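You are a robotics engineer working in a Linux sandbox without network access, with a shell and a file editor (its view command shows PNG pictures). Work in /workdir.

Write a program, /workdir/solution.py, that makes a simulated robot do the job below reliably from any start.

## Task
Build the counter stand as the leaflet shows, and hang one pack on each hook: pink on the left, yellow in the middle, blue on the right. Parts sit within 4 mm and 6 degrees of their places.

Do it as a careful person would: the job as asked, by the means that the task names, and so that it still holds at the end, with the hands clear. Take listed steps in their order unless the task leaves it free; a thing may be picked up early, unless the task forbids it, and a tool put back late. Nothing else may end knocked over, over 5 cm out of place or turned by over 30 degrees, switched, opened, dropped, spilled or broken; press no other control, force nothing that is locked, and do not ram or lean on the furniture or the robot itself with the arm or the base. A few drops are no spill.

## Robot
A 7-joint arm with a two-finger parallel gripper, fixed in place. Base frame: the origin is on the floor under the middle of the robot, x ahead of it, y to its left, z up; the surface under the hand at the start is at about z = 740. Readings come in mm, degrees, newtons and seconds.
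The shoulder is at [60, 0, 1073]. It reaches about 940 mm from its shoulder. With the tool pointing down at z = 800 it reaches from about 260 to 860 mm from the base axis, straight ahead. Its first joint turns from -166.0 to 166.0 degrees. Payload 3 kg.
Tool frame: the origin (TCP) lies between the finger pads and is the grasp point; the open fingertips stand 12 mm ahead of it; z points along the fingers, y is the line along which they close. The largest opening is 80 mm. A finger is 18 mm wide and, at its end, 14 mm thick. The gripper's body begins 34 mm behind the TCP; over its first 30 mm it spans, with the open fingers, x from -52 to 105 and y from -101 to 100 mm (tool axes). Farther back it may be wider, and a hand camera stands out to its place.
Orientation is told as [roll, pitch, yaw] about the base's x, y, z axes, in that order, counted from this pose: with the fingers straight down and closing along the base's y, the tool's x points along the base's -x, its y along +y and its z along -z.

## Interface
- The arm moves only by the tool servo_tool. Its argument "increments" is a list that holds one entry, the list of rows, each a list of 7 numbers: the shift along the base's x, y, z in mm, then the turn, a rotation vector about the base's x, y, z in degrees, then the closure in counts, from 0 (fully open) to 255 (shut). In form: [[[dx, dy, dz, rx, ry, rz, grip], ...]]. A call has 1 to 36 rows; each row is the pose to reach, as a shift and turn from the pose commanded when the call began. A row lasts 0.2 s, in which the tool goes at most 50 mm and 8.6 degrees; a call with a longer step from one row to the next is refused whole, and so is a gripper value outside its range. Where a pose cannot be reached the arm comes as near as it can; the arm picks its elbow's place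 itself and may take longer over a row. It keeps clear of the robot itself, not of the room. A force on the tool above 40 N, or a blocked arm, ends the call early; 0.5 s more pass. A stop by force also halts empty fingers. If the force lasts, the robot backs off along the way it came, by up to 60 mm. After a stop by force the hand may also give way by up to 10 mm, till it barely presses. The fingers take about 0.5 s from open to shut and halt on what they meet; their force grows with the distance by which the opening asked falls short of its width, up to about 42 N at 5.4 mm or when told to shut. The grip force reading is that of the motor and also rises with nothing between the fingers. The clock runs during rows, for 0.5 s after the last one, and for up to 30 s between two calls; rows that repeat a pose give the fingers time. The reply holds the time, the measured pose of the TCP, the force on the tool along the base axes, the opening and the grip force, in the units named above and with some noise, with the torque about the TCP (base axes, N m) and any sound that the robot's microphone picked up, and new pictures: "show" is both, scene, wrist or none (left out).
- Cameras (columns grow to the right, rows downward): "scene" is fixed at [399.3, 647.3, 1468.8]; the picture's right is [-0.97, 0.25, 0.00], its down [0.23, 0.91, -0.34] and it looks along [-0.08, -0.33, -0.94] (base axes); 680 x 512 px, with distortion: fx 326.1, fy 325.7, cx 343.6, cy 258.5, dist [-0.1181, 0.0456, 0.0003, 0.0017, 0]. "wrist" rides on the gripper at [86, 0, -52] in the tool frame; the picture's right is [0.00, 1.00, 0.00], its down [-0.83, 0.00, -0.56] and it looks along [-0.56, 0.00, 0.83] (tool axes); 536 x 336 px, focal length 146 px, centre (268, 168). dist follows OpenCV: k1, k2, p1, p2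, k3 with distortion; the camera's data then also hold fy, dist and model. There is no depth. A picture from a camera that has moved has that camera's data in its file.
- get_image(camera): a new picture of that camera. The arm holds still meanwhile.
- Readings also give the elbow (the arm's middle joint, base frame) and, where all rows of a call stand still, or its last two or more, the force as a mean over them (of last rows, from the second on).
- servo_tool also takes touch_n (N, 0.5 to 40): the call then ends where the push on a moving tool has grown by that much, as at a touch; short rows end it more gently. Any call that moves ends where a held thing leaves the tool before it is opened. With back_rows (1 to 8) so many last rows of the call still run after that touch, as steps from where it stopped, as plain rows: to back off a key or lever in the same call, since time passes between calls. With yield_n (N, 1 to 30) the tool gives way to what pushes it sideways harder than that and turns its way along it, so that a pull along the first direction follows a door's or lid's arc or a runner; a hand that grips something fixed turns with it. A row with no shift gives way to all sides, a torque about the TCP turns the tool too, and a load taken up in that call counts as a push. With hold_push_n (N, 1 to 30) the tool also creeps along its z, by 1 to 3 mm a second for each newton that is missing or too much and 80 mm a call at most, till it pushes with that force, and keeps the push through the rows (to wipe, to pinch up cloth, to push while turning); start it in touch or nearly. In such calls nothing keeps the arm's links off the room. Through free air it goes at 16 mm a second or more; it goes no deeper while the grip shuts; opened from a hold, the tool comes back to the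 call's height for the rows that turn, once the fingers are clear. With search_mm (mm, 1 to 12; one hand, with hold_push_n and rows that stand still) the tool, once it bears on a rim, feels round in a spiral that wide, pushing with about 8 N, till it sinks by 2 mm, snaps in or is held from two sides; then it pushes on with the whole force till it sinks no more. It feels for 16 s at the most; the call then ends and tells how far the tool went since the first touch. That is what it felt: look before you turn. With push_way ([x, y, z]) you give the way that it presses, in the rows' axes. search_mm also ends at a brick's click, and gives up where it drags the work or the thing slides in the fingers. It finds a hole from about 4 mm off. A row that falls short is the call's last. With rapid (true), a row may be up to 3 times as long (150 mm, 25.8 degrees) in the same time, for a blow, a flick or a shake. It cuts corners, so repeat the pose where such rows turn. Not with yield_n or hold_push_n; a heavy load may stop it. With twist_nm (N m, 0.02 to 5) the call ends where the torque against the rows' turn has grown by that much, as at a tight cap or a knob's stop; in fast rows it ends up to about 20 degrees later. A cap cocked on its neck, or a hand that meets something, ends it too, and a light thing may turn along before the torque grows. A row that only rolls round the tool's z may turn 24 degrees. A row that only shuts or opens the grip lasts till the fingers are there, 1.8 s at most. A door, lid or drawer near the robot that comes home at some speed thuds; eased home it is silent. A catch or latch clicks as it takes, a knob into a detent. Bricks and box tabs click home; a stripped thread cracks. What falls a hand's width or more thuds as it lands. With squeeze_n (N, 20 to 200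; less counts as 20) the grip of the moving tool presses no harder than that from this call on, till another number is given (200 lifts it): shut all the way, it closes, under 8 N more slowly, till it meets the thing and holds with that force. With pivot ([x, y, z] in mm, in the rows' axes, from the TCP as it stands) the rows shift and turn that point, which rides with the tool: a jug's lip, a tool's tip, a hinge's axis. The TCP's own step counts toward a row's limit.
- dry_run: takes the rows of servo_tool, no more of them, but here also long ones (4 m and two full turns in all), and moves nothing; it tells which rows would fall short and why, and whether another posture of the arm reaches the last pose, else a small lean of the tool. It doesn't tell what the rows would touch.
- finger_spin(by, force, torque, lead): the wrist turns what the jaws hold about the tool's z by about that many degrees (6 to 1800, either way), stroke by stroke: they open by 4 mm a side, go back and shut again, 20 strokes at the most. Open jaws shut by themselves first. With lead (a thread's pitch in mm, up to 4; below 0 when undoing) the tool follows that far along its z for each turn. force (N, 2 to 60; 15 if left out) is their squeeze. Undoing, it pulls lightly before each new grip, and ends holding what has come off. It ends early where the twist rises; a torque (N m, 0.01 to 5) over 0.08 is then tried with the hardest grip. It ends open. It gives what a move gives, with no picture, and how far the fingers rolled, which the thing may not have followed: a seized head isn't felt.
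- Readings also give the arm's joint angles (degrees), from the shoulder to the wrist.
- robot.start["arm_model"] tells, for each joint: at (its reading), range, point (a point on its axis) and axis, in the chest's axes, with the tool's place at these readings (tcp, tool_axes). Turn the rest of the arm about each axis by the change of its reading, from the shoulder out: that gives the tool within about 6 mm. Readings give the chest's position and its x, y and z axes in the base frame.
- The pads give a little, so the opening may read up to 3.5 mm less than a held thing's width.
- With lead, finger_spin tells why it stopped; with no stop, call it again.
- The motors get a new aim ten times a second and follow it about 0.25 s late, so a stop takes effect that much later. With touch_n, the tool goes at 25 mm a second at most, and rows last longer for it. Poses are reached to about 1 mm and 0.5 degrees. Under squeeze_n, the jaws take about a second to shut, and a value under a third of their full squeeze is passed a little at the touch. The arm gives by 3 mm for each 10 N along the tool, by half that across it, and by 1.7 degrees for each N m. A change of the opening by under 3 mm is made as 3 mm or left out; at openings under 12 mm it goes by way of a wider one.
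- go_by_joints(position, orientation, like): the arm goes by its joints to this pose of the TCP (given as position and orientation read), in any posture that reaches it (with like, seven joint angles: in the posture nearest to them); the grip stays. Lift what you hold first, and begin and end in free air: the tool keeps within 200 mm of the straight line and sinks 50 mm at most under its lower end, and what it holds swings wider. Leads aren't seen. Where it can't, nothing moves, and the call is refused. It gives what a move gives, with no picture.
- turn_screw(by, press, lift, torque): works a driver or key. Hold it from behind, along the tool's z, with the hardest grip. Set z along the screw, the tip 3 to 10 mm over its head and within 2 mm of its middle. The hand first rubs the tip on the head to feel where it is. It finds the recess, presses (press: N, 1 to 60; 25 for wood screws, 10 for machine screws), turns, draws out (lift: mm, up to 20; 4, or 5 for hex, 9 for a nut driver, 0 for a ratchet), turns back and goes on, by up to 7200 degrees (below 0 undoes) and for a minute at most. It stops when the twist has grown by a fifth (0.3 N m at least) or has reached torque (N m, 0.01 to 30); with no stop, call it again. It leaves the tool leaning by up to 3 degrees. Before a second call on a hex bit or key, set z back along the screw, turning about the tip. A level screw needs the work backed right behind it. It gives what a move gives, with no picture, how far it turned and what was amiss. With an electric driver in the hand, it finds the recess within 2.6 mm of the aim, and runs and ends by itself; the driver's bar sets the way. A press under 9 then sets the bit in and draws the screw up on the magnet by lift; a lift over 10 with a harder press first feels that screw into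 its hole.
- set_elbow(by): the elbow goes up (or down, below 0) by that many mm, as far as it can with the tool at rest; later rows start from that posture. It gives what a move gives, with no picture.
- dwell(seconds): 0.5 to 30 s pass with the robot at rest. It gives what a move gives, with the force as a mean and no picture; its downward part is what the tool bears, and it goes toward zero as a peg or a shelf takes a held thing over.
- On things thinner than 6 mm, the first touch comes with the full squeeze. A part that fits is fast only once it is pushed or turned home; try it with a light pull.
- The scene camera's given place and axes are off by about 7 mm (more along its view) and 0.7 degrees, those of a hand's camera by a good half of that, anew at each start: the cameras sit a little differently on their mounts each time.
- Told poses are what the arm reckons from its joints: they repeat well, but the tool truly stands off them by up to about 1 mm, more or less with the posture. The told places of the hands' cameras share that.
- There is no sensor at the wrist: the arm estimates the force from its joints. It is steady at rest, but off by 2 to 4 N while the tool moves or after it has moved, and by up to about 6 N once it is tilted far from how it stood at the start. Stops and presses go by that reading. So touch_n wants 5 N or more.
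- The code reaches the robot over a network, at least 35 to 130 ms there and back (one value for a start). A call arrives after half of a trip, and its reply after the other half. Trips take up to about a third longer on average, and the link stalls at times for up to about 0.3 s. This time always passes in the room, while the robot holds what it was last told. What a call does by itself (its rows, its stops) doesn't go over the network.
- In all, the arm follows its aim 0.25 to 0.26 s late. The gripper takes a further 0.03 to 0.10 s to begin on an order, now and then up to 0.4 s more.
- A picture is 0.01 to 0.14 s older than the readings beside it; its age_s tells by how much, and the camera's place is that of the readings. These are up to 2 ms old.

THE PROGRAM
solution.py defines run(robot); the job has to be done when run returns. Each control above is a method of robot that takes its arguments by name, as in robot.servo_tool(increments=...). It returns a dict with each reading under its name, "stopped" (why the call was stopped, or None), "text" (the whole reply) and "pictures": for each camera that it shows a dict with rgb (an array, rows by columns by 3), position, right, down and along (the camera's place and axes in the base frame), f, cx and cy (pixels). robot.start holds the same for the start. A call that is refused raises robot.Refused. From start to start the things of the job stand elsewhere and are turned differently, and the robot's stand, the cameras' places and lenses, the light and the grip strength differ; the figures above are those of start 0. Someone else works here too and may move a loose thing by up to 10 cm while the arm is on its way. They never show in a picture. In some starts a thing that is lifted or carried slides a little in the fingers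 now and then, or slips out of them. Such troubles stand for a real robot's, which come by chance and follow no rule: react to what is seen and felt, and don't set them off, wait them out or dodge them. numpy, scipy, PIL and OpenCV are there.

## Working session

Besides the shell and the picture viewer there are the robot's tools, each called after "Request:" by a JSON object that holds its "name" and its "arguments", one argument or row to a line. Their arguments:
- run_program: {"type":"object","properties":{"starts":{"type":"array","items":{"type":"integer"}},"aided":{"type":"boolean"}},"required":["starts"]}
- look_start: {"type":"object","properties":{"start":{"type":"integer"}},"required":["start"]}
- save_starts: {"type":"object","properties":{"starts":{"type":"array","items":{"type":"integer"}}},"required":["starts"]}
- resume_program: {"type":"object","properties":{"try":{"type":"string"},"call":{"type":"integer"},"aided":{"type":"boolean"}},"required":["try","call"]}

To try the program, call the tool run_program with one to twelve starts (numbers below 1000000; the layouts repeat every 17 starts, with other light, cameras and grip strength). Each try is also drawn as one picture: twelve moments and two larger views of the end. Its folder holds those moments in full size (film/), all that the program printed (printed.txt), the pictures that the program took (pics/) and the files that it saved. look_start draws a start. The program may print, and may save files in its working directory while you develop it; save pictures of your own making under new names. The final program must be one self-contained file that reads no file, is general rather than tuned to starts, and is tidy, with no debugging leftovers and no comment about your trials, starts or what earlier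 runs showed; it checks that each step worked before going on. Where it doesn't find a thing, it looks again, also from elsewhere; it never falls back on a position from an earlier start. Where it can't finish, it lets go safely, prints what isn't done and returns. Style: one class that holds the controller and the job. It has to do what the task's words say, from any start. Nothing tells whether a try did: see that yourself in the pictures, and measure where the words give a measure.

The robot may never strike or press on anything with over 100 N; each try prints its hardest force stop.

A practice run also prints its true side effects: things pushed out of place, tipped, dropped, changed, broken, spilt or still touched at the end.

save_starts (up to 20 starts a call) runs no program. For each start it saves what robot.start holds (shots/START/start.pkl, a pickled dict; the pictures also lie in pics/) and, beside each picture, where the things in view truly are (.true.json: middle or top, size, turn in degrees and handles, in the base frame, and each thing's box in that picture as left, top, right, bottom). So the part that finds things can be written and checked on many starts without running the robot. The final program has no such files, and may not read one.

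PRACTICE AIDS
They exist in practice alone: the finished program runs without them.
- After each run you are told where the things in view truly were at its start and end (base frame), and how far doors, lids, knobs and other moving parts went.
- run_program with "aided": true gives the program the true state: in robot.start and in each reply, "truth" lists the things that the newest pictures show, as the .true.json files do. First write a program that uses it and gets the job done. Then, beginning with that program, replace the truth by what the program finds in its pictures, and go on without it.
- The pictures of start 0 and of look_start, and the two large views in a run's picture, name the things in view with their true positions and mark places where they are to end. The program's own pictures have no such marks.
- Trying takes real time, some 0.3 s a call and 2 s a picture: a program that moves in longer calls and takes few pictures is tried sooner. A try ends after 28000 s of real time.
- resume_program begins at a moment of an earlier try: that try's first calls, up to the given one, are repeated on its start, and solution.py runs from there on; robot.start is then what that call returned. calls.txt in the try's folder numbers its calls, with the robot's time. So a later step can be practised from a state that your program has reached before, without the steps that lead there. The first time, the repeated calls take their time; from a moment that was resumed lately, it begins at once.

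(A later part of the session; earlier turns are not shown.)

```bash
cd /workdir/src; cat c_vision*
```

```text
    # ------------------------------------------------------------------ pictures

    def _view(self, reply, camera="wrist"):
        """A picture with its camera's told pose in the robot's frame."""
        picture = reply["pictures"][camera]
        told = np.eye(4)
        axes = np.column_stack([picture[name] for name in ("right", "down", "along")])
        told[:3, :3] = Rotation.from_matrix(axes).as_matrix()
        told[:3, 3] = picture["position"]
        tool = self._tool_in_robot(self.reply)
        if camera == "wrist":
            self.mount = inv(tool) @ told if self.mount is None else self.mount
            told = tool @ self.mount
        view = Record(rgb=np.asarray(picture["rgb"]), told=told, on_hand=camera == "wrist", colours=None,
                      focal=np.array([picture["f"], picture.get("fy", picture["f"])]),
                      centre=np.array([picture["cx"], picture["cy"]]) - 0.5, dist=picture.get("dist"),
                      tool=tool, opening=self.reply["opening"])
        self._aim(view)
        return view

    def _aim(self, view):
        """Sets a view's pose in the stand's frame and blanks what the hand covers in it."""
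        view.pose = inv(self.frame) @ view.told @ (self.eye if view.on_hand else np.eye(4))
        view.blank = np.zeros(view.rgb.shape[:2], np.uint8)
        if view.on_hand:
            tool = inv(self.frame) @ view.tool
            for corners in hand_solids(view.opening)[:7]:
                self._paint(view.blank, view, transform(tool, corners))
            view.blank = cv2.dilate(view.blank, np.ones((self.hand_rim, self.hand_rim), np.uint8))

    @staticmethod
    def _project(view, points):
        """The pixels of points, and whether they fall into the picture."""
        local = (points - view.pose[:3, 3]) @ view.pose[:3, :3]
        flat = local[..., :2] / np.maximum(local[..., 2:], 1)
        seen = local[..., 2] > 12
        if view.dist is not None:
            k1, k2, p1, p2, k3 = view.dist
            x, y = flat[..., 0], flat[..., 1]
            r2 = x * x + y * y
            gain = 1 + r2 * (k1 + r2 * (k2 + r2 * k3))
            flat = np.stack([x * gain + 2 * p1 * x * y + p2 * (r2 + 2 * x * x),
                             y * gain + 2 * p2 * x * y + p1 * (r2 + 2 * y * y)], -1)
            seen &= r2 < 3
        pixels = flat * view.focal + view.centre
        height, width = view.rgb.shape[:2]
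        u, v = pixels[..., 0], pixels[..., 1]
        return pixels, seen & (u > 2) & (u < width - 3) & (v > 2) & (v < height - 3)

    def _paint(self, mask, view, corners, value=1):
        if ((corners - view.pose[:3, 3]) @ view.pose[:3, 2]).min() > 5:
            pixels = np.clip(self._project(view, corners)[0], -5000, 5000)
            cv2.fillConvexPoly(mask, cv2.convexHull(np.round(pixels).astype(np.int32)), value)

    def _shade(self, points, views):
        """The median colour in which the views show these points."""
        shades = []
        for view in views:
            pixels, seen = self._project(view, points)
            shades.extend(view.rgb[tuple(pixels[seen, ::-1].astype(int).T)])
        return (np.median(shades, 0) + 4).astype(np.float32)

    def _colours(self, view):
        """How much each pixel looks like each of the colours that matter."""
        if view.colours is None:
            smooth = cv2.GaussianBlur(view.rgb.astype(np.float32), (0, 0), 0.6)
            level = (smooth + 4) / (self.white if view.on_hand else np.ones(3, np.float32))
            red, blue = np.log(level[..., 0] / level[..., 1]), np.log(level[..., 2] / level[..., 1])
            light = level.max(2) / np.percentile(level.max(2)[view.blank == 0], 80)
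            tint = np.hypot(red, 0.7 * blue)
            table = ramp(np.hypot(red - self.table_tint[0], blue - self.table_tint[2]) / norm(self.table_tint), 0.6, 0.35)
            view.colours = {
                "table": table,
                "bright": ramp(level.min(2), 0, np.percentile(level.min(2), 99)) * ramp(tint, 0.6, 0.15),
                "white": ramp(tint, 0.26, 0.15) * ramp(light, 0.5, 0.8) * (1 - table),
                "dark": ramp(tint * ramp(light, -0.1, 0.35), 0.3, 0.18) * ramp(light, 0.68, 0.45),
                "orange": ramp(red, 0.34, 0.5) * ramp(blue, -0.05, -0.2),
                "purple": ramp(red, 0.05, 0.18) * ramp(blue - red, 0, 0.15),
                "yellow": ramp(-blue - 1.5 * np.maximum(red, 0), 0.2, 0.5),
                "pink": ramp(red, 0.08, 0.22) * ramp(blue, -0.12, 0) * ramp(red - blue, 0, 0.1),
                "blue": ramp(blue, 0.08, 0.17) * ramp(red, -0.04, -0.13) * ramp(light, 0.3, 0.45) * (1 - table),
            }
        return view.colours

    def _others(self, thing=None):
        """The things whose places are known, but for one."""
        return [other for other in self.things if other.sure and other is not thing]

    def _depths(self, view, things):
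        """How far from the camera each pixel shows one of these things."""
        depths = np.full(view.blank.shape, np.inf)
        for thing in things:
            for (shade, corners), planes in zip(thing.shape.solids, thing.shape.planes @ inv(thing.pose) @ view.pose):
                mask, front = np.zeros_like(view.blank), planes[planes[:, 3] > 0]
                self._paint(mask, view, transform(thing.pose, corners))
                if shade != "clear" and len(front) and mask.any():
                    pixels = cv2.findNonZero(mask)[:, 0]
                    slopes = (pixels - view.centre) / view.focal @ front[:, :2].T + front[:, 2]
                    spots = pixels[:, 1], pixels[:, 0]
                    depths[spots] = np.minimum(depths[spots], (front[:, 3] / np.maximum(-slopes, 1e-3)).max(1))
        return depths

    def _layers(self, views, others):
        """For each view the depth of known things, and the colours less what these and the hand account for."""
        layers = []
        for view in views:
            layers.append({"depth": self._depths(view, others) + 3})
            for colour in self._colours(view):
                known = np.zeros_like(view.blank)
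                for thing in others:
                    for shade, corners in thing.shape.solids:
                        if shade == colour:
                            self._paint(known, view, transform(thing.pose, corners))
                blank = view.blank | cv2.dilate(known, np.ones((3, 3), np.uint8))
                layers[-1][colour] = np.where(blank, -1, self._colours(view)[colour])
        return layers

    def _share(self, colour, points, views, layers):
        """The mean of a colour over groups of points and the views that show them, near ones first."""
        total, count = 0, 0.08 * points.shape[-2]
        for view, layer in zip(views, layers):
            pixels, seen = self._project(view, points)
            pixels = np.where(seen[..., None], pixels + 0.5, 0).astype(int)
            spots = pixels[..., 1], pixels[..., 0]
            behind = (points - view.pose[:3, 3]) @ view.pose[:3, 2] > layer["depth"][spots]
            values = np.where(behind, -1, layer[colour][spots])
            nearness = (2.5 * view.focal[0] / norm(points[..., :1, :] - view.pose[:3, 3], axis=-1)) ** 2 * seen
            total = total + (nearness * np.maximum(values, 0)).sum(-1)
            count = count + (nearness * np.where(values < 0, 0.4, 1)).sum(-1)
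        return total / count

    def _support(self, kind, poses, views, layers):
        """How well the colours bear out a thing at each of these poses, up to about 1."""
        scores = []
        for batch in np.array_split(poses, 1 + len(poses) // 5000):
            sunk = -(batch[:, 2, :3] @ kind.shape.corners.T).min(1) - batch[:, 2, 3]
            scores.append(sum(weight * self._share(colour, transform(batch, points), views, layers)
                              for colour, points, weight in kind.marks) - np.maximum(sunk - 2, 0) / 40)
        return np.concatenate(scores)

    def _climb(self, kind, start, pivot, spread, views, layers):
        """Improves a pose by its colours, with random steps in the frame of a pivot."""
        mean, spread = np.zeros(6), np.array(spread, float)
        scale = spread + 1e-6
        for _ in range(7):
            steps = mean + spread * self.random.standard_normal((200, 6))
            scores = self._support(kind, pivot @ from_twist(steps) @ inv(pivot) @ start, views, layers)
            best = steps[np.argsort(0.002 * ((steps / scale) ** 2).sum(1) - scores)[:25]]
            mean, spread = best.mean(0), 0.7 * best.std(0) + 0.3 * spread
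        return pivot @ from_twist(mean) @ inv(pivot) @ start

    def _contrast(self, thing, views, layers):
        """How much more of its colours lie inside a thing's outline than around it, up to 1."""
        colours = thing.shape.colours
        sums = np.zeros((len(colours), 2, 2))
        for view, layer in zip(views, layers):
            labels, behind = np.zeros_like(view.blank), self._depths(view, [thing]) > layer["depth"]
            for shade, corners in thing.shape.solids:
                self._paint(labels, view, transform(thing.pose, corners), (*colours, "clear").index(shade) + 1)
            for k, colour in enumerate(colours):
                inside = (labels == k + 1).astype(np.uint8)
                wide, close = (cv2.dilate(inside, np.ones((size, size), np.uint8)) for size in (9, 3))
                shown = np.where(behind & (inside > 0), -1, layer[colour])
                for side, region in enumerate((inside > 0, (wide > close) & (labels <= len(colours)))):
                    values = shown[region]
                    sums[k, side] += values[values > 0].sum(), (values >= 0).sum() + 0.3 * (values < 0).sum()
        means = sums[..., 0] / (sums[..., 1] + 10)
        return float(np.mean(means[:, 0] - means[:, 1]))

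    def _standing_seeds(self, kind, views, layers, area):
        """Poses in which a thing may stand ready within an area."""
        key = transform(kind.rest, np.array([kind.key], float))[0]
        spots = lattice(*(np.arange(low, high, kind.cell) for low, high in area), key[2])
        shares = self._share(kind.marks[0][0], spots[:, None], views, layers)
        spots, shares = spots[shares > 0.2], shares[shares > 0.2]
        ring = 8 * kind.cell * lattice(SIDES, SIDES, 0)
        order = np.argsort(0.7 * self._share(kind.marks[0][0], spots[:, None] + ring, views, layers) - shares)
        turns = np.array([pose(rz=yaw) @ pose(*-key) @ kind.rest for yaw in range(0, 360, 6)])
        return (shifts(spots[order[:6000 // len(views)]])[:, None] @ turns).reshape(-1, 4, 4)

    def _cloud(self, colour, reach, views, layers):
        """Points within reach of a support that show a colour from all sides, in small patches as in large ones."""
        points = []
        for view, layer in zip(views, layers):
            patches = (layer[colour] > 0.5).astype(np.float32)
            odds = (patches / (cv2.blur(patches, (31, 31)) + 0.05)).ravel().astype(float) + 1e-9
            rows, columns = np.unravel_index(self.random.choice(odds.size, 12000, p=odds / odds.sum()), patches.shape)
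            rays = np.c_[(np.c_[columns, rows] - view.centre) / view.focal, np.ones(len(rows))] @ view.pose[:3, :3].T
            drops = view.pose[2, 3] - 320 * self.random.random(len(rays)) ** 3
            points.append(view.pose[:3, 3] + rays * (drops / np.maximum(-rays[:, 2], 0.01))[:, None])
        points = np.concatenate(points)
        points = points[((points[:, :2] > TABLE[:, 0]) & (points[:, :2] < TABLE[:, 1])).all(1)]
        props = cKDTree(np.vstack([transform(thing.pose, thing.shape.points[::4]) for thing in self._others()]))
        points = np.vstack([points[np.minimum(points[:, 2] - 20, props.query(points)[0]) < reach], np.zeros(3)])
        shares = self._share(colour, points[:, None], views, layers)
        witnesses = sum(self._project(view, points)[1] for view in views)
        odds = np.where(witnesses > 1, shares ** 5, 0) + 1e-12
        return points[self.random.choice(len(points), 1200, p=odds / odds.sum())]

    def _fallen_seeds(self, kind, views, layers):
        """Poses of any tilt that bring pairs of a thing's marks onto pairs of points of their colour."""
        seeds = []
        for colour in kind.shape.colours:
            marks = np.vstack([points for shade, points, weight in kind.marks if shade == colour and weight > 0])
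            cloud = self._cloud(colour, 0.8 * kind.shape.size.max(), views, layers)
            own, seen = (points[self.random.integers(len(points), size=(2, 600000))] for points in (marks, cloud))
            spans = norm(own[0] - own[1], axis=1), norm(seen[0] - seen[1], axis=1)
            pairs = np.flatnonzero((np.abs(spans[0] - spans[1]) < 3) & (spans[0] > kind.shape.size.max() / 4))[:12000]
            ups = QUARTER_TURNS[self.random.integers(24, size=len(pairs)), :3, 2]
            ups = ups + self.random.standard_normal(ups.shape) * self.random.choice((0.02, 0.5), (len(ups), 1))
            seeds.append(from_lines(*seen[:, pairs], (1e-6, 0, 1)) @ inv(from_lines(*own[:, pairs], ups)))
        return np.concatenate(seeds)

    def _weigh(self, name, start, spread, views, layers):
        """A thing that is fitted to the edges from a pose, with its score; none is scored where one is known."""
        thing = new_thing(name, start, views)
        self._fit(thing, views, middle_of(thing), np.add(spread, 0.3))
        if all(overlap(thing, other) < 0.7 for other in self._others() if other.name == name):
            support = self._support(thing.kind, thing.pose[None], views, layers)[0]
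            thing.score = (support + self._match(thing, views) + 2 * self._contrast(thing, views, layers)) / 4
        return thing

    def _refine(self, name, seeds, count, spread, views, layers):
        """Things fitted from the best supported of the seeds that differ."""
        kind, guesses = KINDS[name], []
        if not len(seeds):
            return guesses
        scores = self._support(kind, seeds, views, layers)
        pivots = seeds @ shifts(kind.shape.middle)
        while len(guesses) < count and scores.max() > 0.15:
            best = scores.argmax()
            found = self._climb(kind, seeds[best], pivots[best], spread, views, layers)
            thing = self._weigh(name, found, spread, views, layers)
            if thing.score:
                guesses.append(thing)
            likeness = (seeds[:, :3, :3] * seeds[best, :3, :3]).sum(1)
            if kind.two_faced:
                likeness[:, :2] = np.abs(likeness[:, :2])
            scores[(likeness.sum(1) > 2.7) & (norm(pivots - pivots[best], axis=(1, 2)) < 5 * kind.cell)] = -1
            scores -= 0.01
        return guesses

    @staticmethod
    def _best_apart(guesses):
        """The guesses in the order of their scores, less those that overlap a better one."""
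        found = []
        for thing in sorted(guesses, key=lambda guess: -guess.score):
            if all(overlap(thing, other) < 0.25 for other in found):
                found.append(thing)
        return found

    def _find_standing(self, name, views, area, count=1):
        """The likeliest things of a kind that stand ready and are not known yet."""
        layers = self._layers(views, self._others())
        seeds = self._standing_seeds(KINDS[name], views, layers, area)
        spread = SPREADS.get(name, (3, 3, 1, 0, 0, 4))
        return self._best_apart(self._refine(name, seeds, 3 * count + 2, spread, views, layers))[:count]

    def _find_fallen(self, name, views, guess, likely):
        """The likeliest things of a kind that are not known yet; they may lie in any way, but some poses are likely."""
        if len(views) < 2:
            return []
        kind = KINDS[name]
        layers = self._layers(views, self._others())
        levers = np.sqrt((kind.shape.size ** 2).sum() - kind.shape.size ** 2) / 2
        spread = np.r_[5, 5, 5, np.minimum(np.degrees(7 / levers), 14)]
        guesses = [self._weigh(name, start, spread / 3, views, layers) for start in likely]
        for thing in guesses:
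            thing.score *= 1.2
        guesses.append(self._weigh(name, guess, spread / 3, views, layers))
        guesses += self._refine(name, guess[None], 1, spread / 3, views, layers)
        guesses += self._refine(name, self._fallen_seeds(kind, views, layers), 8, spread, views, layers)
        for best in self._best_apart(guesses)[:1]:
            guesses += self._refine(name, turned(best, QUARTER_TURNS), 8, spread, views, layers)
        for thing in self._best_apart(guesses)[:2] if kind.shape.size.max() > 200 else ():
            guesses.append(self._weigh(name, levelled(thing), spread / 6, views, layers))
            guesses[-1].score += 0.03
        guesses = self._best_apart(guesses)
        for thing in guesses:
            if name in BLANKS:
                self._tell_top_by_blanks(thing, views, layers)
            elif name == "bar":
                self._tell_top_by_edges(thing, views)
        return guesses

    def _tell_top_by_edges(self, thing, views):
        """Turns a part's pose upside down if its edges show better that way."""
        both = [new_thing(thing.name, start) for start in (thing.pose, turned(thing, pose(rx=180)))]
        for guess in both:
            self._fit(guess, views, middle_of(guess), (1, 1, 1, 0.5, 2, 0.5))
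        thing.pose = max(both, key=lambda guess: self._match(guess, views)).pose

    def _tell_top_by_blanks(self, thing, views, layers):
        """Turns a card's pose upside down if its blanks show better that way."""
        colour, shares = thing.shape.colours[0], np.zeros(2)
        both = np.array([thing.pose, turned(thing, pose(rx=180))])
        for view, layer in zip(views, layers):
            eye = (inv(middle_of(thing)) @ view.pose)[:3, 3]
            light = view.rgb.max(2) * np.maximum(layer[colour], 0)
            plain = ramp(light / (cv2.dilate(light, np.ones((7, 7), np.uint8)) + 1), 0.5, 0.95)
            layer = {**layer, colour: np.where(layer[colour] < 0, -1, plain)}
            points = transform(both, BLANKS[thing.name] + (np.copysign(1.5, eye[0]), 0, 0))
            shares += (eye[0] / norm(eye)) ** 2 * self._share(colour, points, [view], [layer])
        thing.pose = both[shares.argmin()]

    # ------------------------------------------------------------------ edges

    def _outline(self, thing, view):
        """Those of a thing's edge points that a view shows, and the edges' normals in the picture."""
        points = transform(thing.pose, thing.shape.points)
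        pixels, seen = self._project(view, points)
        ahead = self._project(view, points + 0.5 * thing.shape.ways @ thing.pose[:3, :3].T)[0] - pixels
        index = np.flatnonzero(seen & (norm(ahead, axis=1) > 0.08))
        if thing is not self.held:
            index = index[view.blank[pixels[index, 1].astype(int), pixels[index, 0].astype(int)] == 0]
        for body in (thing, *([self.hand] if thing is self.held else self._others(thing))):
            index = index[~hidden(points[index], view.pose[:3, 3], body)]
        normals = ahead[index, ::-1] * (-1, 1) / norm(ahead[index], axis=1, keepdims=True)
        return index, pixels[index], normals

    @staticmethod
    def _edges(view, pixels, normals, reach):
        """How far along each normal the nearest clear edge lies, and how strong it is."""
        offsets = np.arange(-reach - 1.5, reach + 1.51, 0.5)
        image, profile = view.rgb.astype(np.float32), 0
        for side in (-1, 0, 1):
            line = pixels[:, None] + offsets[:, None] * normals[:, None] + side * normals[:, None, ::-1] * (-1, 1)
            profile = profile + cv2.remap(image, line.astype(np.float32), None, cv2.INTER_CUBIC,
                                          borderMode=cv2.BORDER_REPLICATE) / 3
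        slope = norm(profile[:, 2:] - profile[:, :-2], axis=2)
        before, at, after, offsets = slope[:, :-2], slope[:, 1:-1], slope[:, 2:], offsets[2:-2]
        merit = ((at >= before) & (at > after) & (at > 4)) * np.sqrt(at) * np.exp(-(offsets / reach) ** 2)
        peak = np.arange(len(merit)), merit.argmax(1)
        before, at, after = before[peak], at[peak], after[peak]
        fine = np.clip(0.5 * (before - after) / (before - 2 * at + after - 1e-9), -1, 1)
        return offsets[peak[1]] + 0.5 * fine, at * (merit[peak] > 0)

    def _match(self, thing, views):
        """The share of a thing's edges that the views show in its colours; a half if it is out of sight."""
        hits = {colour: [0.5] * 6 for colour in thing.shape.colours}
        for view in views:
            index, pixels, normals = self._outline(thing, view)
            if len(index):
                offsets, strengths = self._edges(view, pixels, normals, 1.5)
                spots = tuple(np.round(pixels[:, ::-1]).astype(int).T)
                for colour in hits:
                    own = cv2.dilate(self._colours(view)[colour], np.ones((5, 5), np.uint8))[spots]
                    hits[colour].extend((own * (np.abs(offsets) < 0.9) * (strengths > 0))[thing.shape.shades[index] == colour])
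        return np.mean([np.mean(values) for values in hits.values()])

    def _agreement(self, thing, view, way):
        """How clearly a view shows those of a thing's edges that tell how far it lies along a way."""
        index, pixels, normals = self._outline(thing, view)
        if not len(index):
            return 0
        flow = self._project(view, transform(thing.pose, thing.shape.points[index]) + way)[0] - pixels
        weights = np.minimum(np.abs((flow * normals).sum(1)), 1.5)
        weights[thing.shape.shades[index] == "clear"] *= 0.3
        offsets, strengths = self._edges(view, pixels, normals, 2.5)
        return np.average(np.minimum(strengths / 60, 1) * np.exp(-(offsets / 1.3) ** 2), weights=weights + 1e-9)

    def _fit(self, thing, views, pivot, spread, reaches=(3, 2, 1.5, 1.5), calibrate=False):
        """Moves a thing's pose onto the edges in the views.

        The spread says how far the thing may be off in the pivot's frame.  To calibrate is to
        correct the place of the hand's camera along with it.
        """
        start, eye, state = inv(pivot) @ thing.pose, self.eye, np.zeros(12)
        stiffness = np.r_[spread, [8, 8, 8, 1, 1, 1] if calibrate else np.full(6, 1e-3)] ** -2.0
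        for reach in reaches:
            rows, misses, weights = [], [], []
            for view in views:
                index, pixels, normals = self._outline(thing, view)
                if not len(index):
                    continue
                offsets, strengths = self._edges(view, pixels, normals, reach)
                points = transform(thing.pose, thing.shape.points[index])
                local = transform(inv(view.pose), points)
                pull = normals * view.focal / local[:, 2:]
                pull = np.c_[pull, -(pull * local[:, :2]).sum(1) / local[:, 2]]
                push = pull @ view.pose[:3, :3].T @ pivot[:3, :3]
                lever = transform(inv(pivot), points) - state[:3]
                rows.append(np.c_[push, np.radians(np.cross(lever, push)), -pull, -np.radians(np.cross(local, pull))])
                misses.append(offsets)
                weights.append(np.minimum(strengths / 25, 1))
            if not rows:
                return
            rows, misses, weights = map(np.concatenate, (rows, misses, weights))
            step = np.zeros(12)
            for _ in range(8):
                trust = weights / (1 + (4 * (misses - rows @ step) / reach) ** 2)
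                step = np.linalg.solve(rows.T @ (rows * trust[:, None]) + np.diag(stiffness),
                                       rows.T @ (trust * misses) - stiffness * state)
            state += step
            thing.pose = pivot @ from_twist(state[:6]) @ start
            if calibrate:
                self.eye = eye @ from_twist(state[6:])
                for view in views:
                    self._aim(view)
```

```bash
cd /workdir/src; cat d_motion*
```

```text
    # ------------------------------------------------------------------ the arm's model

    def _chain(self, joints):
        """For rows of joint angles: the tool's pose, and each joint's point and axis."""
        arm = self.arm
        turns = Rotation.from_rotvec(((joints - arm.zero)[..., None] * arm.axes).reshape(-1, 3), degrees=True)
        links = np.tile(np.eye(4), (len(joints), 8, 1, 1))
        links[:, 0] = inv(self.frame)
        links[:, 1:, :3, :3] = turns.as_matrix().reshape(-1, 7, 3, 3)
        links[:, 1:, :3, 3] = arm.points - (links[:, 1:, :3, :3] @ arm.points[..., None])[..., 0]
        for i in range(1, 8):
            links[:, i] = links[:, i - 1] @ links[:, i]
        points, axes = ((links[:, :7, :3, :3] @ rows[..., None])[..., 0] for rows in (arm.points, arm.axes))
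        return links[:, 7] @ arm.tool, points + links[:, :7, :3, 3], axes

    def _follow(self, paths, joints, free=np.ones(7)):
        """The joints, the arm's balls and its ease (below 0 it fails) as the tool follows each of many paths."""
        tool, points, axes = self._chain(joints)
        record = []
        for targets in paths.swapaxes(0, 1):
            error = difference(tool, targets) * np.repeat([0.001, np.pi / 180], 3)
            effect = np.concatenate([np.cross(axes, tool[:, None, :3, 3] - points) / 1000, axes], 2) * free[:, None]
            step = effect @ np.linalg.solve(effect.swapaxes(1, 2) @ effect + 1e-5 * np.eye(6), error[..., None])
            joints = joints + np.clip(np.degrees(step[..., 0]), -25, 25)
            tool, points, axes = self._chain(joints)
            wrist, along = points[:, None, 4], tool[:, None, :3, 2]
            outwards = np.cross(along, axes[:, None, 5])
            balls = [wrist + FOREARM[:, :1] * axes[:, None, 5] + FOREARM[:, 1:2] * axes[:, None, 4],
                     wrist + WRIST[:, :1] * outwards + WRIST[:, 1:2] * along]
            ease = np.minimum(joints - self.arm.low, self.arm.high - joints) * EASE_PER_DEGREE
            ease = np.minimum(ease.min(1), 25 - 5 * norm(tool[:, :3, 3] - targets[:, :3, 3], axis=1))
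            record.append((joints, np.concatenate(balls, 1), ease))
        return [np.stack(column, 1) for column in zip(*record)]

    def _posture(self, tools):
        """The joints that give these poses of the tool with the elbow at its highest."""
        places = self.frame @ tools @ DOWN
        joints = np.tile(self.arm.zero * (0, 1, 0, 1, 0, 1, 0), (len(tools), 1))
        joints[:, 0] = np.degrees(np.arctan2(places[:, 1, 3], places[:, 0, 3] - self.arm.points[0, 0]))
        joints[:, 6] = joints[:, 0] - heading(places)
        starts = self._chain(joints)[0]
        legs = difference(starts, tools)
        paths = np.array([moved(start, np.outer(np.minimum(np.arange(1, 15) / 12, 1), leg))
                          for start, leg in zip(starts, legs)])
        joints = self._follow(paths, joints, np.array([1, 1, 0, 1, 1, 1, 1]))[0][:, -1]
        middle = (self.arm.low[6] + self.arm.high[6]) / 2
        joints[:, 6] = (joints[:, 6] - middle + 180) % 360 + middle - 180
        return joints

    def _clearance(self, paths, joints, openings, floor, without=None, load=None):
        """The gap that the hand, the arm and a load keep to all else at each step of each path.

        The fingers are to stay above the floor; the rest keeps above the holders' plates as well.
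        """
        count = max(map(len, paths))
        paths = np.array([path[np.minimum(np.arange(count), len(path) - 1)] for path in paths])
        _, balls, ease = self._follow(paths, np.broadcast_to(joints, (len(paths), 7)))
        mounts = shifts(hand_solids(np.broadcast_to(openings, len(paths))).mean(2))
        halves = HAND_HALVES
        if load:
            mounts = np.concatenate([mounts, np.tile(self.grip @ shifts(load.shape.centres), (len(paths), 1, 1, 1))], 1)
            halves = np.vstack([halves, load.shape.halves + 6])
        boxes = (paths[:, :, None] @ mounts[:, None]).reshape(-1, len(halves), 4, 4)
        centres = np.concatenate([boxes[..., :3, 3], balls.reshape(len(boxes), -1, 3)], 1)
        radii = np.r_[norm(halves, axis=1), FOREARM[:, 2] + 4, WRIST[:, 2] + 2]
        depths = np.tile(radii, (len(boxes), 1))
        depths[:, :len(halves)] = (np.abs(boxes[..., 2, :3]) * halves).sum(2)
        floors = np.full(len(radii), max(floor, PLATES))
        floors[np.flatnonzero(HAND_SIDES)] = floor
        gaps = np.minimum(centres[..., 2] - depths - floors, ROOMY)
        fixtures = [Record(shape=body, pose=inv(self.frame) @ shifts(point))
                    for body, point in ((TRUNK, self.arm.points[1]), (SCENE_CAMERA, self.scene_camera))]
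        for body in fixtures + [thing for thing in self.things if thing is not self.held and thing is not without]:
            local = transform(inv(body.pose), centres)
            step, part = np.nonzero(point_gaps(local - body.shape.middle, body.shape.size / 2) - radii < gaps)
            offsets = local[step, part, None] - body.shape.centres
            near = point_gaps(offsets, body.shape.halves) - radii[part, None]
            pair, solid = np.nonzero((near < ROOMY) & (part < len(halves))[:, None])
            axes = body.pose[:3, :3].T @ boxes[step[pair], part[pair], :3, :3]
            near[pair, solid] = box_gaps(offsets[pair, solid], axes, halves[part[pair]], body.shape.halves[solid])
            gaps[step, part] = np.minimum(gaps[step, part], near.min(1))
        return np.minimum(gaps.min(1).reshape(ease.shape), ease)

    def _room_at(self, points):
        """How far the table is bare all round the spots under these points."""
        cells = np.clip((points[..., :2] - TABLE[:, 0]) // MAP_CELL, 0, np.subtract(self.room.shape, 1)).astype(int)
        return self.room[cells[..., 0], cells[..., 1]]

    def _turns(self, goal):
        """The tool's poses as the joints go evenly to a goal; a tool that turns like that keeps them in range."""
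        start, end = np.array(self.reply["joint angles"]), self._posture(goal[None])[0]
        between = np.linspace(start, end, 2 + int(np.abs(end - start)[4:].max() / 40))[1:]
        return np.array([self.tool, *self._chain(between)[0][:-1], goal])

    @staticmethod
    def _routes(turns):
        """Ways through free air, the shortest first, as (length, knots); a knot is a point and a share of the turns."""
        (ax, ay, az), (bx, by, bz) = turns[[0, -1], :3, 3]
        angle = norm(difference(turns[:-1], turns[1:])[:, 3:], axis=1).sum()
        routes = []
        heights = [max(az, bz) + rise for rise in (0, 35, 70, 120, 180, 240, 300, 360)]
        lanes = [(ax, bx), (-115, -115), (-165, -165), (-220, -220)]
        for height, (near, far), plumb, shares in itertools.product(
                heights[:2] + [height for height in heights[2:] if height < 480], lanes, (500, 70, 10),
                [(0, 1), (1, 1), (0, 0)]):
            if height - min(az, bz) > plumb or plumb == 500:
                knots = np.array([(ax, ay, az, 0), (ax, ay, min(height, az + plumb), 0), (near, ay, height, shares[0]),
                                  (far, by, height, shares[1]), (bx, by, min(height, bz + plumb), 1), (bx, by, bz, 1)])
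                routes.append((norm(np.diff(knots * (1, 1, 1, angle), axis=0), axis=1).sum(), knots))
        return sorted(routes, key=lambda route: route[0])

    @staticmethod
    def _corners(knots, turns):
        """The poses of a route."""
        corners = [turns[0]]
        for a, b in zip(knots, knots[1:]):
            for *point, share in np.linspace(a, b, len(turns) if b[3] > a[3] else 2)[1:]:
                corners.append(turns[round(share * (len(turns) - 1))].copy())
                corners[-1][:3, 3] = point
        return corners

    def _route_gaps(self, paths):
        opening = max(self.opening, self.reply["opening"])
        return self._clearance(paths, self.reply["joint angles"], opening, CLUTTER, load=self.held)

    def _plan(self, goal):
        """The poses of a short and roomy route that is tight, if at all, only at its ends; or None.

        A load is carried low, away from the edge, and over bare table rather than over other things.
        """
        turns = self._turns(goal)
        routes, best, least = self._routes(turns), None, np.inf
        while routes and routes[0][0] < least:
            batch, routes = routes[:24], routes[24:]
            corners = [self._corners(knots, turns) for _, knots in batch]
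            paths = [interpolate(poses, 20, 7) for poses in corners]
            for (length, _), poses, path, gap in zip(batch, corners, paths, self._route_gaps(paths)):
                gap = gap[:len(path)]
                needed = np.minimum(np.maximum.accumulate(gap), np.maximum.accumulate(gap[::-1])[::-1])
                cost = length + 3 * ((ROOMY - gap) ** 2).sum()
                if self.held:
                    spots = (path @ self.grip @ shifts(self.held.shape.middle))[:, :3, 3]
                    risks = 0.5 + ramp(self._room_at(spots), 50, 10) + 3 * ramp(spots[:, 0] - TABLE[0, 0], 110, 40)
                    cost += norm(np.diff(spots, axis=0), axis=1) @ (risks * spots[:, 2])[1:] / 160
                if (gap > np.minimum(needed, 6) - 2).all() and gap[-1] > -25 and cost < least:
                    best, least = poses[1:], cost
        return best

    def _way_out(self):
        """The poses of the roomiest way out: back the way the tool came, or to one side and then up."""
        tool, sides = self.tool, range(-120, 121, 40)
        ways = [[pose(x, y, z) @ tool, pose(x, y, max(430 - tool[2, 3], z)) @ tool]
                for x, y, z in lattice(sides, sides, (0, 40))]
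        if self.ways_in:
            ways.append(self.ways_in.pop()[::-1])
        paths = [interpolate([tool, *way], 20, 7) for way in ways]
        costs = [len(path) + (cramp(gap[:len(path)]) ** 2).sum() for path, gap in zip(paths, self._route_gaps(paths))]
        return ways[np.argmin(costs)]

    # ------------------------------------------------------------------ moving

    @staticmethod
    def _tool_in_robot(reply):
        return pose(*reply["position"], *reply["orientation"]) @ DOWN

    @property
    def tool(self):
        return inv(self.frame) @ self._tool_in_robot(self.reply)

    def _servo(self, poses, **options):
        """Sends one call's rows, and keeps track of what is held."""
        steps = difference(self._tool_in_robot(self.reply), self.frame @ poses)
        closure = round(255 * (1 - self.opening / 80))
        self.reply = self.robot.servo_tool(increments=[[[*step, closure] for step in steps.tolist()]], **options)
        if self.held:
            self.held.pose = self.tool @ self.grip
            if self.reply["opening"] < 0.36 * self.held_width or "left the tool" in (self.reply["stopped"] or ""):
                lost, self.held = self.held, None
                lost.pose[2, 3] -= transform(lost.pose, lost.shape.corners)[:, 2].min()
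                lost.sure = False
                raise RuntimeError(f"the {lost.name} slipped out of the fingers")

    def _run(self, corners, stride, **options):
        """Moves the tool through poses, and tells whether it came to the last one unhindered."""
        rows = interpolate([self.tool, *corners], stride, 7.5, pause=True)
        rows = np.concatenate([rows[1:], rows[-1:]])
        while len(rows):
            too_far = norm(difference(self.tool, rows[:36])[:, 3:], axis=1) > 165
            count = too_far.argmax() if too_far.any() else len(too_far)
            self._servo(rows[:count], **options)
            if self.reply["stopped"] or norm(self.tool[:3, 3] - rows[count - 1, :3, 3]) > 5:
                return False
            rows = rows[count:]
        return True

    def _feel(self, goal, stride=5):
        """Moves slowly, stops at a touch, and tells whether the tool got there or nearly."""
        return self._run([goal], stride, touch_n=8) or norm(self.tool[:3, 3] - goal[:3, 3]) < 2.5

    def _set_opening(self, opening, **options):
        self.opening = opening
        self._servo(np.array([self.tool] * 3), **options)

    def _raise_elbow(self):
        elbow = self._chain(self._posture(self.tool[None]))[1][0, 3]
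        if norm(transform(self.frame, elbow[None]) - self.reply["elbow"]) > 35:
            self.reply = self.robot.set_elbow(by=100)

    def _go(self, corners, **options):
        if not self._run(corners, 30 if self.held else 42, **options):
            raise RuntimeError("the arm was stopped on its way")
        self._raise_elbow()

    def _travel(self, goal):
        """Goes to a pose, if need be by way of a point high before the stand; tells whether there is a free way."""
        for _ in range(3):
            if corners := self._plan(goal):
                self.ways_in.append([self.tool, *corners])
                self._go(corners)
                return True
            if norm(difference(self.tool, HOME)) < 5:
                break
            if corners := self._plan(HOME):
                self.ways_in = []
                self._go(corners)
            else:
                self._go(self._way_out(), touch_n=12)
        return False
```

```bash
cd /workdir/src; sed -n 1,330p e_job.py
```

```text
    # ------------------------------------------------------------------ looking

    def _photo(self, camera="wrist"):
        return self._view(self.robot.get_image(camera=camera), camera)

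    def _roomy(self, goals):
        """Whether the hand can stand freely at each of these poses."""
        opening = max(self.opening, self.reply["opening"])
        return self._clearance(goals[:, None], self._posture(goals), opening, CLUTTER)[:, 0] > 12

    def _look_from(self, goals):
        """Takes a picture from each of the poses that the hand can get to."""
        return [self._photo() for goal in goals[self._roomy(goals)] if self._travel(goal)]

    def _overview(self):
        return self._look_from(OVERVIEW if self.tool[1, 3] < 0 else OVERVIEW[::-1])

    def _look_at(self, point, distance, count):
        """Takes pictures of a point from well spread sides, from farther off where there is no room."""
        pitches, yaws, scales = lattice((-20, 0, 20), range(0, 360, 30), (1, 1.3, 1.7)).T
        turns = stations(*((*point, pitch, yaw) for pitch, yaw in zip(pitches, yaws)))
        goals = turns @ shifts(-self.mount[:3, 3] - np.outer(scales * distance, SIGHT))
        sights, eyes = goals[:, :3, :3] @ SIGHT, (goals @ self.mount)[:, :3, 3]
        covered = [any(hidden(np.array([point]) - 15 * sight, eye, other)[0] for other in self._others())
                   for sight, eye in zip(sights, eyes)]
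        wrists = self._posture(goals)[:, 6]
        merits = np.where(self._roomy(goals), -scales - covered - np.abs(wrists) / 1000, -np.inf)
        chosen, novelty = [], np.ones(len(goals))
        for _ in range(count):
            chosen.append((merits + novelty + 0.1 * sights[:, 2]).argmax())
            novelty = np.minimum(novelty, norm(sights - sights[chosen[-1]], axis=1))
            merits[chosen[-1]] = -np.inf
        views = self._look_from(goals[sorted(chosen, key=lambda k: wrists[k] * -self.reply["joint angles"][6])])
        among_packs = CHANNEL_X < point[0] < CRADLE_X and abs(point[1]) < POST_Y and 50 < point[2] < SLOT_FLOOR
        return views + self._look_from(FRONT_VIEWS) if among_packs else views

    def _rebase(self, base, views):
        """Makes the base's measured pose the origin of the stand's frame."""
        self.frame, base.pose = self.frame @ base.pose, np.eye(4)
        for view in views:
            self._aim(view)
            view.colours = None

    def _find_base(self):
        """Finds the base, calibrates the hand's camera on it, and gives the pictures taken for that."""
        self.frame, self.eye, self.hand_rim, self.things = pose(z=TABLE_HEIGHT), np.eye(4), 31, []
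        if self.mishap:
            self._run([pose(rz=-np.copysign(25, self.tool[1, 3])) @ self.tool], 30)
        self.things = self._find_standing("base", [self._photo("scene"), self._photo()], ((150, 950), (-800, 800)))
        if not self.things or self.things[0].score < 0.3:
            raise RuntimeError("the base was not found")
        base, kind, spread = self.things[0], KINDS["base"], (10, 10, 1, 0.005, 0.005, 2)
        base.pose = pose(*base.pose[:2, 3], rz=heading(base.pose))
        self._rebase(base, [])
        views = self._overview()
        if len(views) < 2:
            raise RuntimeError("the base is out of reach")
        white = self._shade(kind.marks[0][1], views)
        table = self._shade(BASE_RIM, views) / white
        self.white, self.table_tint = white / white[1], np.log(table / table[1])
        base.pose = self._climb(kind, base.pose, base.pose, (12, 12, 0, 0, 0, 2), views, self._layers(views, []))
        self._fit(base, views, base.pose, spread, (4, 3, 3, 2, 1.5, 1.5), calibrate=True)
        self.hand_rim = 7
        self._rebase(base, views)
        if self._match(base, views) < 0.3:
            raise RuntimeError("the base was not found")
        views += self._look_from(BASE_VIEWS)
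        self._fit(base, views, base.pose, spread, (4, 3, 2, 1.5, 1.5, 1), calibrate=True)
        self._rebase(base, views)
        return views

    def _survey(self):
        """Finds the base, the parts that stand ready, and where the table is bare."""
        views = self._find_base() + self._look_from(STOCK_VIEWS)
        for name, count in COUNTS.items():
            while count:
                found = [thing for thing in self._find_standing(name, views, TABLE, count) if thing.score > FAIR_SCORE]
                if not found:
                    break
                count -= len(found)
                self.things += found
                for thing in found:
                    thing.sure = max(thing.score, self._match(thing, views) - 0.1) > 0.47 or name not in HANDLING
        self.things += [new_thing("holder", thing.pose, body=HOLDERS[thing.name])
                        for thing in self._others() if thing.name in HOLDERS]
        cells = lattice(*(np.arange(low, high, MAP_CELL) for low, high in TABLE), 0)[:, None]
        bare = np.max([self._share("table", cells, [view], self._layers([view], [])) for view in views], 0) > 0.5
        bare = np.pad(bare.reshape(self.room.shape)[1:-1, 1:-1].astype(np.uint8), 1)
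        self.room = MAP_CELL * cv2.distanceTransform(bare, cv2.DIST_L2, 3)
        self._list_missing()
        self.mishap = None

    def _list_missing(self):
        """Notes the parts that are still to be found."""
        for name in HANDLING:
            for _ in range(COUNTS[name] - sum(thing.name == name for thing in self.things)):
                self.things.append(new_thing(name, pose(*SEARCH_SPOTS[0], -POST_LENGTH)))
                self.things[-1].sure = False

    def _open(self):
        """The places, in their order, that are empty and could bear a part."""
        return (place for place in self.places if not place.thing and all(support.thing for support in place.supports))

    def _doubt(self, thing):
        """Marks a part as one that has to be found anew."""
        thing.sure = False
        for place in self.places:
            if place.thing is thing:
                place.thing = None

    def _measure(self, thing, views, spread, pivot=None, earlier=()):
        """Measures a part anew, doubts it if the views don't show it there, and tells whether they do."""
        before = thing.pose
        self._fit(thing, [*earlier, *views], middle_of(thing) if pivot is None else pivot, spread, (5, 3, 2, 1.5, 1.5))
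        thing.views = [*earlier, *views]
        if self._match(thing, views) < LEAST_MATCH:
            thing.pose = before
            self._doubt(thing)
        return thing.sure

    def _sightings(self, thing):
        """Seeks a part where it was last and then all over the table; yields what a close look finds."""
        last, tried = middle_of(thing)[:3, 3], []
        likely = [thing.origin, *(self._goal(place) for place in self._open() if place.name == thing.name)]
        spots = [(*spot, thing.shape.middle[2]) for spot in (last[:2], *SEARCH_SPOTS)]
        for spot in [last] * int(last[2] > spots[0][2] + 40) + spots:
            views = self._look_at(spot, 300 + thing.shape.size[2] / 4, 3)
            guesses = self._find_fallen(thing.name, views, thing.pose, likely)[:2]
            while guesses:
                guess = guesses.pop(0)
                middle = middle_of(guess)[:3, 3]
                if guess.score < 0.25 or any(norm(middle - point) < 20 for point in tried):
                    continue
                tried.append(middle)
                thing.pose = guess.pose
                views = self._look_at(middle, 150 + thing.shape.size.max() / 6, 4)
                for found in self._find_fallen(thing.name, views, guess.pose, likely)[:1]:
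                    if norm(middle_of(found)[:3, 3] - middle) < 35:
                        yield found
                    elif found.score > FAIR_SCORE:
                        guesses.insert(0, found)

    def _locate(self, thing):
        """Replaces a doubted part by its first clear sighting, or else by the best one if that is fair."""
        best = None
        for found in self._sightings(thing):
            best = found if not best or found.score > best.score else best
            if best.score > CLEAR_SCORE:
                break
        self.things = [other for other in self.things if other is not thing]
        if best and best.score > FAIR_SCORE:
            best.astray = True
            self.things.append(best)

    def _take_stock(self):
        """Finds the parts in doubt, checks all others after a mishap, and sees which places are filled."""
        for thing in [thing for thing in self.things if not thing.sure]:
            self._locate(thing)
        if self.mishap:
            views = self._overview() + self._look_from(FRONT_VIEWS)
            for thing in self._others():
                if thing.name in HANDLING and self._match(thing, views) < LEAST_MATCH:
                    self._doubt(thing)
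            self.mishap = None
            return self._take_stock()
        for place in self._open():
            place.thing = next((thing for thing in self._loose(place.name) if self._sits(thing, place)), None)

    # ------------------------------------------------------------------ choosing a move

    def _loose(self, name=None):
        """The known parts, of one kind or of all, that are not in a place."""
        return [thing for thing in self._others() if thing.name in HANDLING and name in (None, thing.name)
                and not any(place.thing is thing for place in self.places)]

    def _efforts(self, thing, at, entry, grasps, roll=0):
        """What each grasp costs on a part at a pose (endless where there is no room), and the wrist's angle."""
        tools = at @ grasps.pose @ pose(rx=roll)
        costs, wrists = np.full(len(tools), np.inf), np.zeros(len(tools))
        able = (tools[:, 2, 2] < LEVEL) & (grasps.sink * roll == 0)
        if able.any():
            steps = interpolate([*around(at, entry), at], 26, 7) @ inv(at)
            paths = np.concatenate([steps @ tools[able, None],
                                    tools[able, None] @ interpolate([np.eye(4), BACK], 26, 7)[1:]], 1)
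            joints = self._posture(paths[:, 0])
            gaps = self._clearance(paths, joints, opening_for(thing, grasps.width[able], roll), 0, thing).min(1)
            costs[able], wrists[able] = np.where(gaps > -1, cramp(gaps), np.inf), joints[:, 6]
        bare = self._room_at(fingertips(tools, grasps.width)) > 0
        uneven = (bare[:, 0] != bare[:, 1]) & (grasps.sink > 0) & (tools[:, 2, 3] < CLUTTER)
        return costs + 14 * uneven, wrists

    def _can_shift(self, thing, start, shift):
        """Whether a part runs into nothing as it is shifted from a pose."""
        gaps = separation(thing, shifts(np.linspace((0, 0, 0), shift, 14)) @ start, self._others(thing))
        return gaps.min() > gaps[0] - 3.5

    def _takes(self, thing, grasps, wrists=0):
        """The ways to take a part as it lies, one for each grasp that has room."""
        if not self._can_shift(thing, thing.pose, LIFT[:3, 3]):
            return []
        ways = list(itertools.product(HANDLING[thing.name].rolls, (0, 180) if thing.kind.two_faced else (0,)))
        costs = []
        for roll, flip in ways:
            at = thing.pose @ pose(rz=flip)
            efforts, angles = self._efforts(thing, at, [LIFT], grasps, roll)
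            tools = at @ grasps.pose @ pose(rx=roll)
            for tool, width in self.snags:
                tips = norm(fingertips(tools, grasps.width)[:, None] - fingertips(tool, width)[:, None], axis=3)
                offs = np.c_[tips.min(2) / 26, (tools - tool)[:, :3, 2] * 2]
                efforts += 14 * np.exp(-(offs ** 2).sum(1))
            costs.append(efforts + grasps.cost + abs(roll) / 2.5 + np.abs(angles - wrists) / 200)
        return [Record(thing=thing, index=k, grasp=grasps[k], strain=cost, cost=cost, roll=ways[way][0],
                       flip=ways[way][1], stop=None, shift=None, frees=None)
                for k, (cost, way) in enumerate(zip(np.min(costs, 0), np.argmin(costs, 0))) if cost < np.inf]

    def _direct_move(self, thing, goal, usual=False):
        """The best move that brings a part straight into its place, or None."""
        grasps = HANDLING[thing.name].usual if usual else grasps_for(thing)
        efforts, wrists = self._efforts(thing, goal, HANDLING[thing.name].entry[:-1], grasps)
        able = efforts < np.inf
        moves = self._takes(thing, grasps[able], wrists[able]) if able.any() else []
        for move in moves:
            move.cost += efforts[able][move.index]
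        return min(moves, key=lambda move: move.cost, default=None)

    def _stops(self, thing, rests, avoid=None):
        """Poses in which a part can be set down on bare table or on an upright, with their costs."""
        spots = lattice(*(np.arange(low, high, 30) for low, high in TABLE), 0)
        taken = cKDTree(np.vstack([transform(other.pose, other.shape.points) for other in self._others(thing)]))
        stops = []
        for yaw in range(0, 360, 30):
            for rest in rests:
                poses = shifts(spots) @ pose(rz=yaw) @ rest
                points = transform(poses, thing.shape.points[::4])
                room = np.minimum(self._room_at(points), taken.query(points, distance_upper_bound=50)[0]).min(1)
                if avoid is not None:
                    room = np.minimum(room, cKDTree(avoid).query(points)[0].min(1) - 110)
                costs = norm(spots[:, :2] - PARKING, axis=1) / 60 + np.maximum(50 - room, 0) / 10
                stops += [(poses[k], costs[k]) for k in np.argsort(costs + 1000 * (room < 20))[:2] if room[k] >= 20]
            stops += [(post.thing.pose @ pose(z=POST_LENGTH, rz=yaw) @ perch, 6)
                      for post in self.places[:2] if post.thing for perch in HANDLING[thing.name].perches]
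        others = [other for other in self._others(thing) if other.name != "upright" or other.astray]
        return [(stop, cost) for stop, cost in stops
                if not any(overlap(Record(shape=thing.shape, pose=stop), other) for other in others)]

    def _stopover_move(self, thing, goal=None, avoid=None):
        """The best move that sets a part down so that it can go on to a goal, or just aside; or None."""
        way, grasps, best = HANDLING[thing.name], grasps_for(thing), None
        moves = sorted(self._takes(thing, grasps), key=lambda move: move.cost)[:60]
        if goal is None:
            onward, dead_end = np.where(way.grasps.pose[:, 2, 2] < -0.6, 60, np.inf), 200
            onward[:len(way.usual)] = 0
        else:
            onward, dead_end = self._efforts(thing, goal, way.entry[:-1], way.grasps)[0], np.inf
        onward += way.grasps.cost
        rests = [*way.rests, grounded(thing)] if thing.astray else way.rests
        for stop, cost in self._stops(thing, rests, avoid) if moves else ():
            costs = self._efforts(thing, stop, SET_DOWN[:-1], grasps[[move.index for move in moves]])[0]
            costs += [move.cost + cost for move in moves]
            if costs.min() < (best.cost if best else np.inf):
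                later = np.argsort(onward + 1000 * ((stop @ way.grasps.pose)[:, 2, 2] > LEVEL))[:80]
                costs += min(*self._efforts(thing, stop, [LIFT], way.grasps[later])[0] + onward[later], dead_end)
            if costs.min() < (best.cost if best else np.inf):
                best = Record(**{**vars(moves[costs.argmin()]), "cost": costs.min(), "stop": stop})
        return best

    def _clearing_move(self, thing, goal):
        """The move that sets aside a loose neighbour which keeps a part from its goal, or None."""
        points = np.vstack([transform(at, thing.shape.points) for at in (thing.pose, goal)])
        neighbours = [other for other in self._loose() if other is not thing and other.pose[2, 3] < POST_LENGTH]
        neighbours.sort(key=lambda other: cKDTree(points).query(transform(other.pose, other.shape.points))[0].min())
        things = self.things
        for count in range(1, min(len(neighbours), 4) + 1):
            self.things = [other for other in things if all(other is not gone for gone in neighbours[:count])]
            freed = self._direct_move(thing, goal) or self._stopover_move(thing, goal)
            self.things = things
            for neighbour in neighbours[count - 1::-1] if freed else ():
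                if move := self._stopover_move(neighbour, avoid=points):
                    move.frees = thing
                    return move
        return None

    def _drag_costs(self, thing, tools, shift):
        """What it costs to drag a part with the tool from each of these poses, and to draw the tool back."""
        slide = shifts(np.linspace((0, 0, 0), shift, 2 + int(norm(shift) / 20)))
        back = interpolate([np.eye(4), BACK], 26, 7)
        paths = np.concatenate([slide @ tools[:, None], slide[-1] @ tools[:, None] @ back], 1)
        gaps = self._clearance(paths, self._posture(tools), 0, -6, thing).min(1)
        return np.where(gaps > -1, cramp(gaps), np.inf)

    def _touches(self, spots, count, without=None):
        """The best poses in which the shut fingertips come down to any of these spots, with their costs."""
        tools = (shifts(spots)[:, None] @ PRESSES).reshape(-1, 4, 4)
        paths = tools[:, None] @ interpolate([BACK, np.eye(4)], 26, 7)
        gaps = self._clearance(paths, self._posture(paths[:, 0]), 0, -6, without).min(1)
        costs = np.where(gaps > 0, cramp(gaps) / 2 + 8 * (1 + tools[:, 2, 2]), np.inf)
        best = np.argsort(costs + 5 * self.random.random(len(costs)))[:min(count, np.isfinite(costs).sum())]
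        return tools[best], costs[best]

    def _drag_starts(self, thing):
        """Yields each way to drag a part with the tool's poses for it: from behind the part, or pressing on it."""
        points, centre = (transform(thing.pose, own) for own in (thing.shape.points, thing.shape.balance[None]))
        low, centre = max(points[:, 2].min(), 0), centre[0]
        bulky = centre[2] - low > 3.5
        tops = np.array([top_over(thing, spot) for spot in HANDLING[thing.name].spots])
        presses, efforts = self._touches(tops, 16, thing)
        efforts += norm(presses[:, :2, 3] - centre[:2], axis=1) / 40 + 14 * bulky
        for way in DRAG_WAYS:
            yield way, presses, efforts, None
            if bulky:
                in_line = np.abs(np.cross(points - centre, way)[:, 2]) < 15
                rear = ((points[in_line] - centre) @ way).min()
                for height in {low + 3.5, max(low + 3.5, centre[2] - 5)}:
                    spots = np.r_[centre[:2], height] + np.outer(rear - np.array((14, 21)), way)
                    yield way, *self._touches(spots, 8), 7

    def _drag_move(self, thing):
        """The best move that drags a part to where it is easier to take, or None."""
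        grasps, middle, moves, ends = grasps_for(thing), middle_of(thing)[:3, 3], [], {}
        points = transform(thing.pose, thing.shape.points)
        table = cv2.convexHull(np.float32(np.argwhere(self.room) * MAP_CELL + TABLE[:, 0]))
        for (way, tools, efforts, run_up), length in itertools.product(self._drag_starts(thing), DRAG_LENGTHS):
            shift = way * length
            margin = cv2.pointPolygonTest(table, (middle + shift)[:2], True)
            if not len(tools) or margin < 50 or not self._can_shift(thing, thing.pose, shift):
                continue
            costs = efforts + self._drag_costs(thing, tools, shift + way * (run_up or 0)) / 2
            if costs.min() == np.inf:
                continue
```

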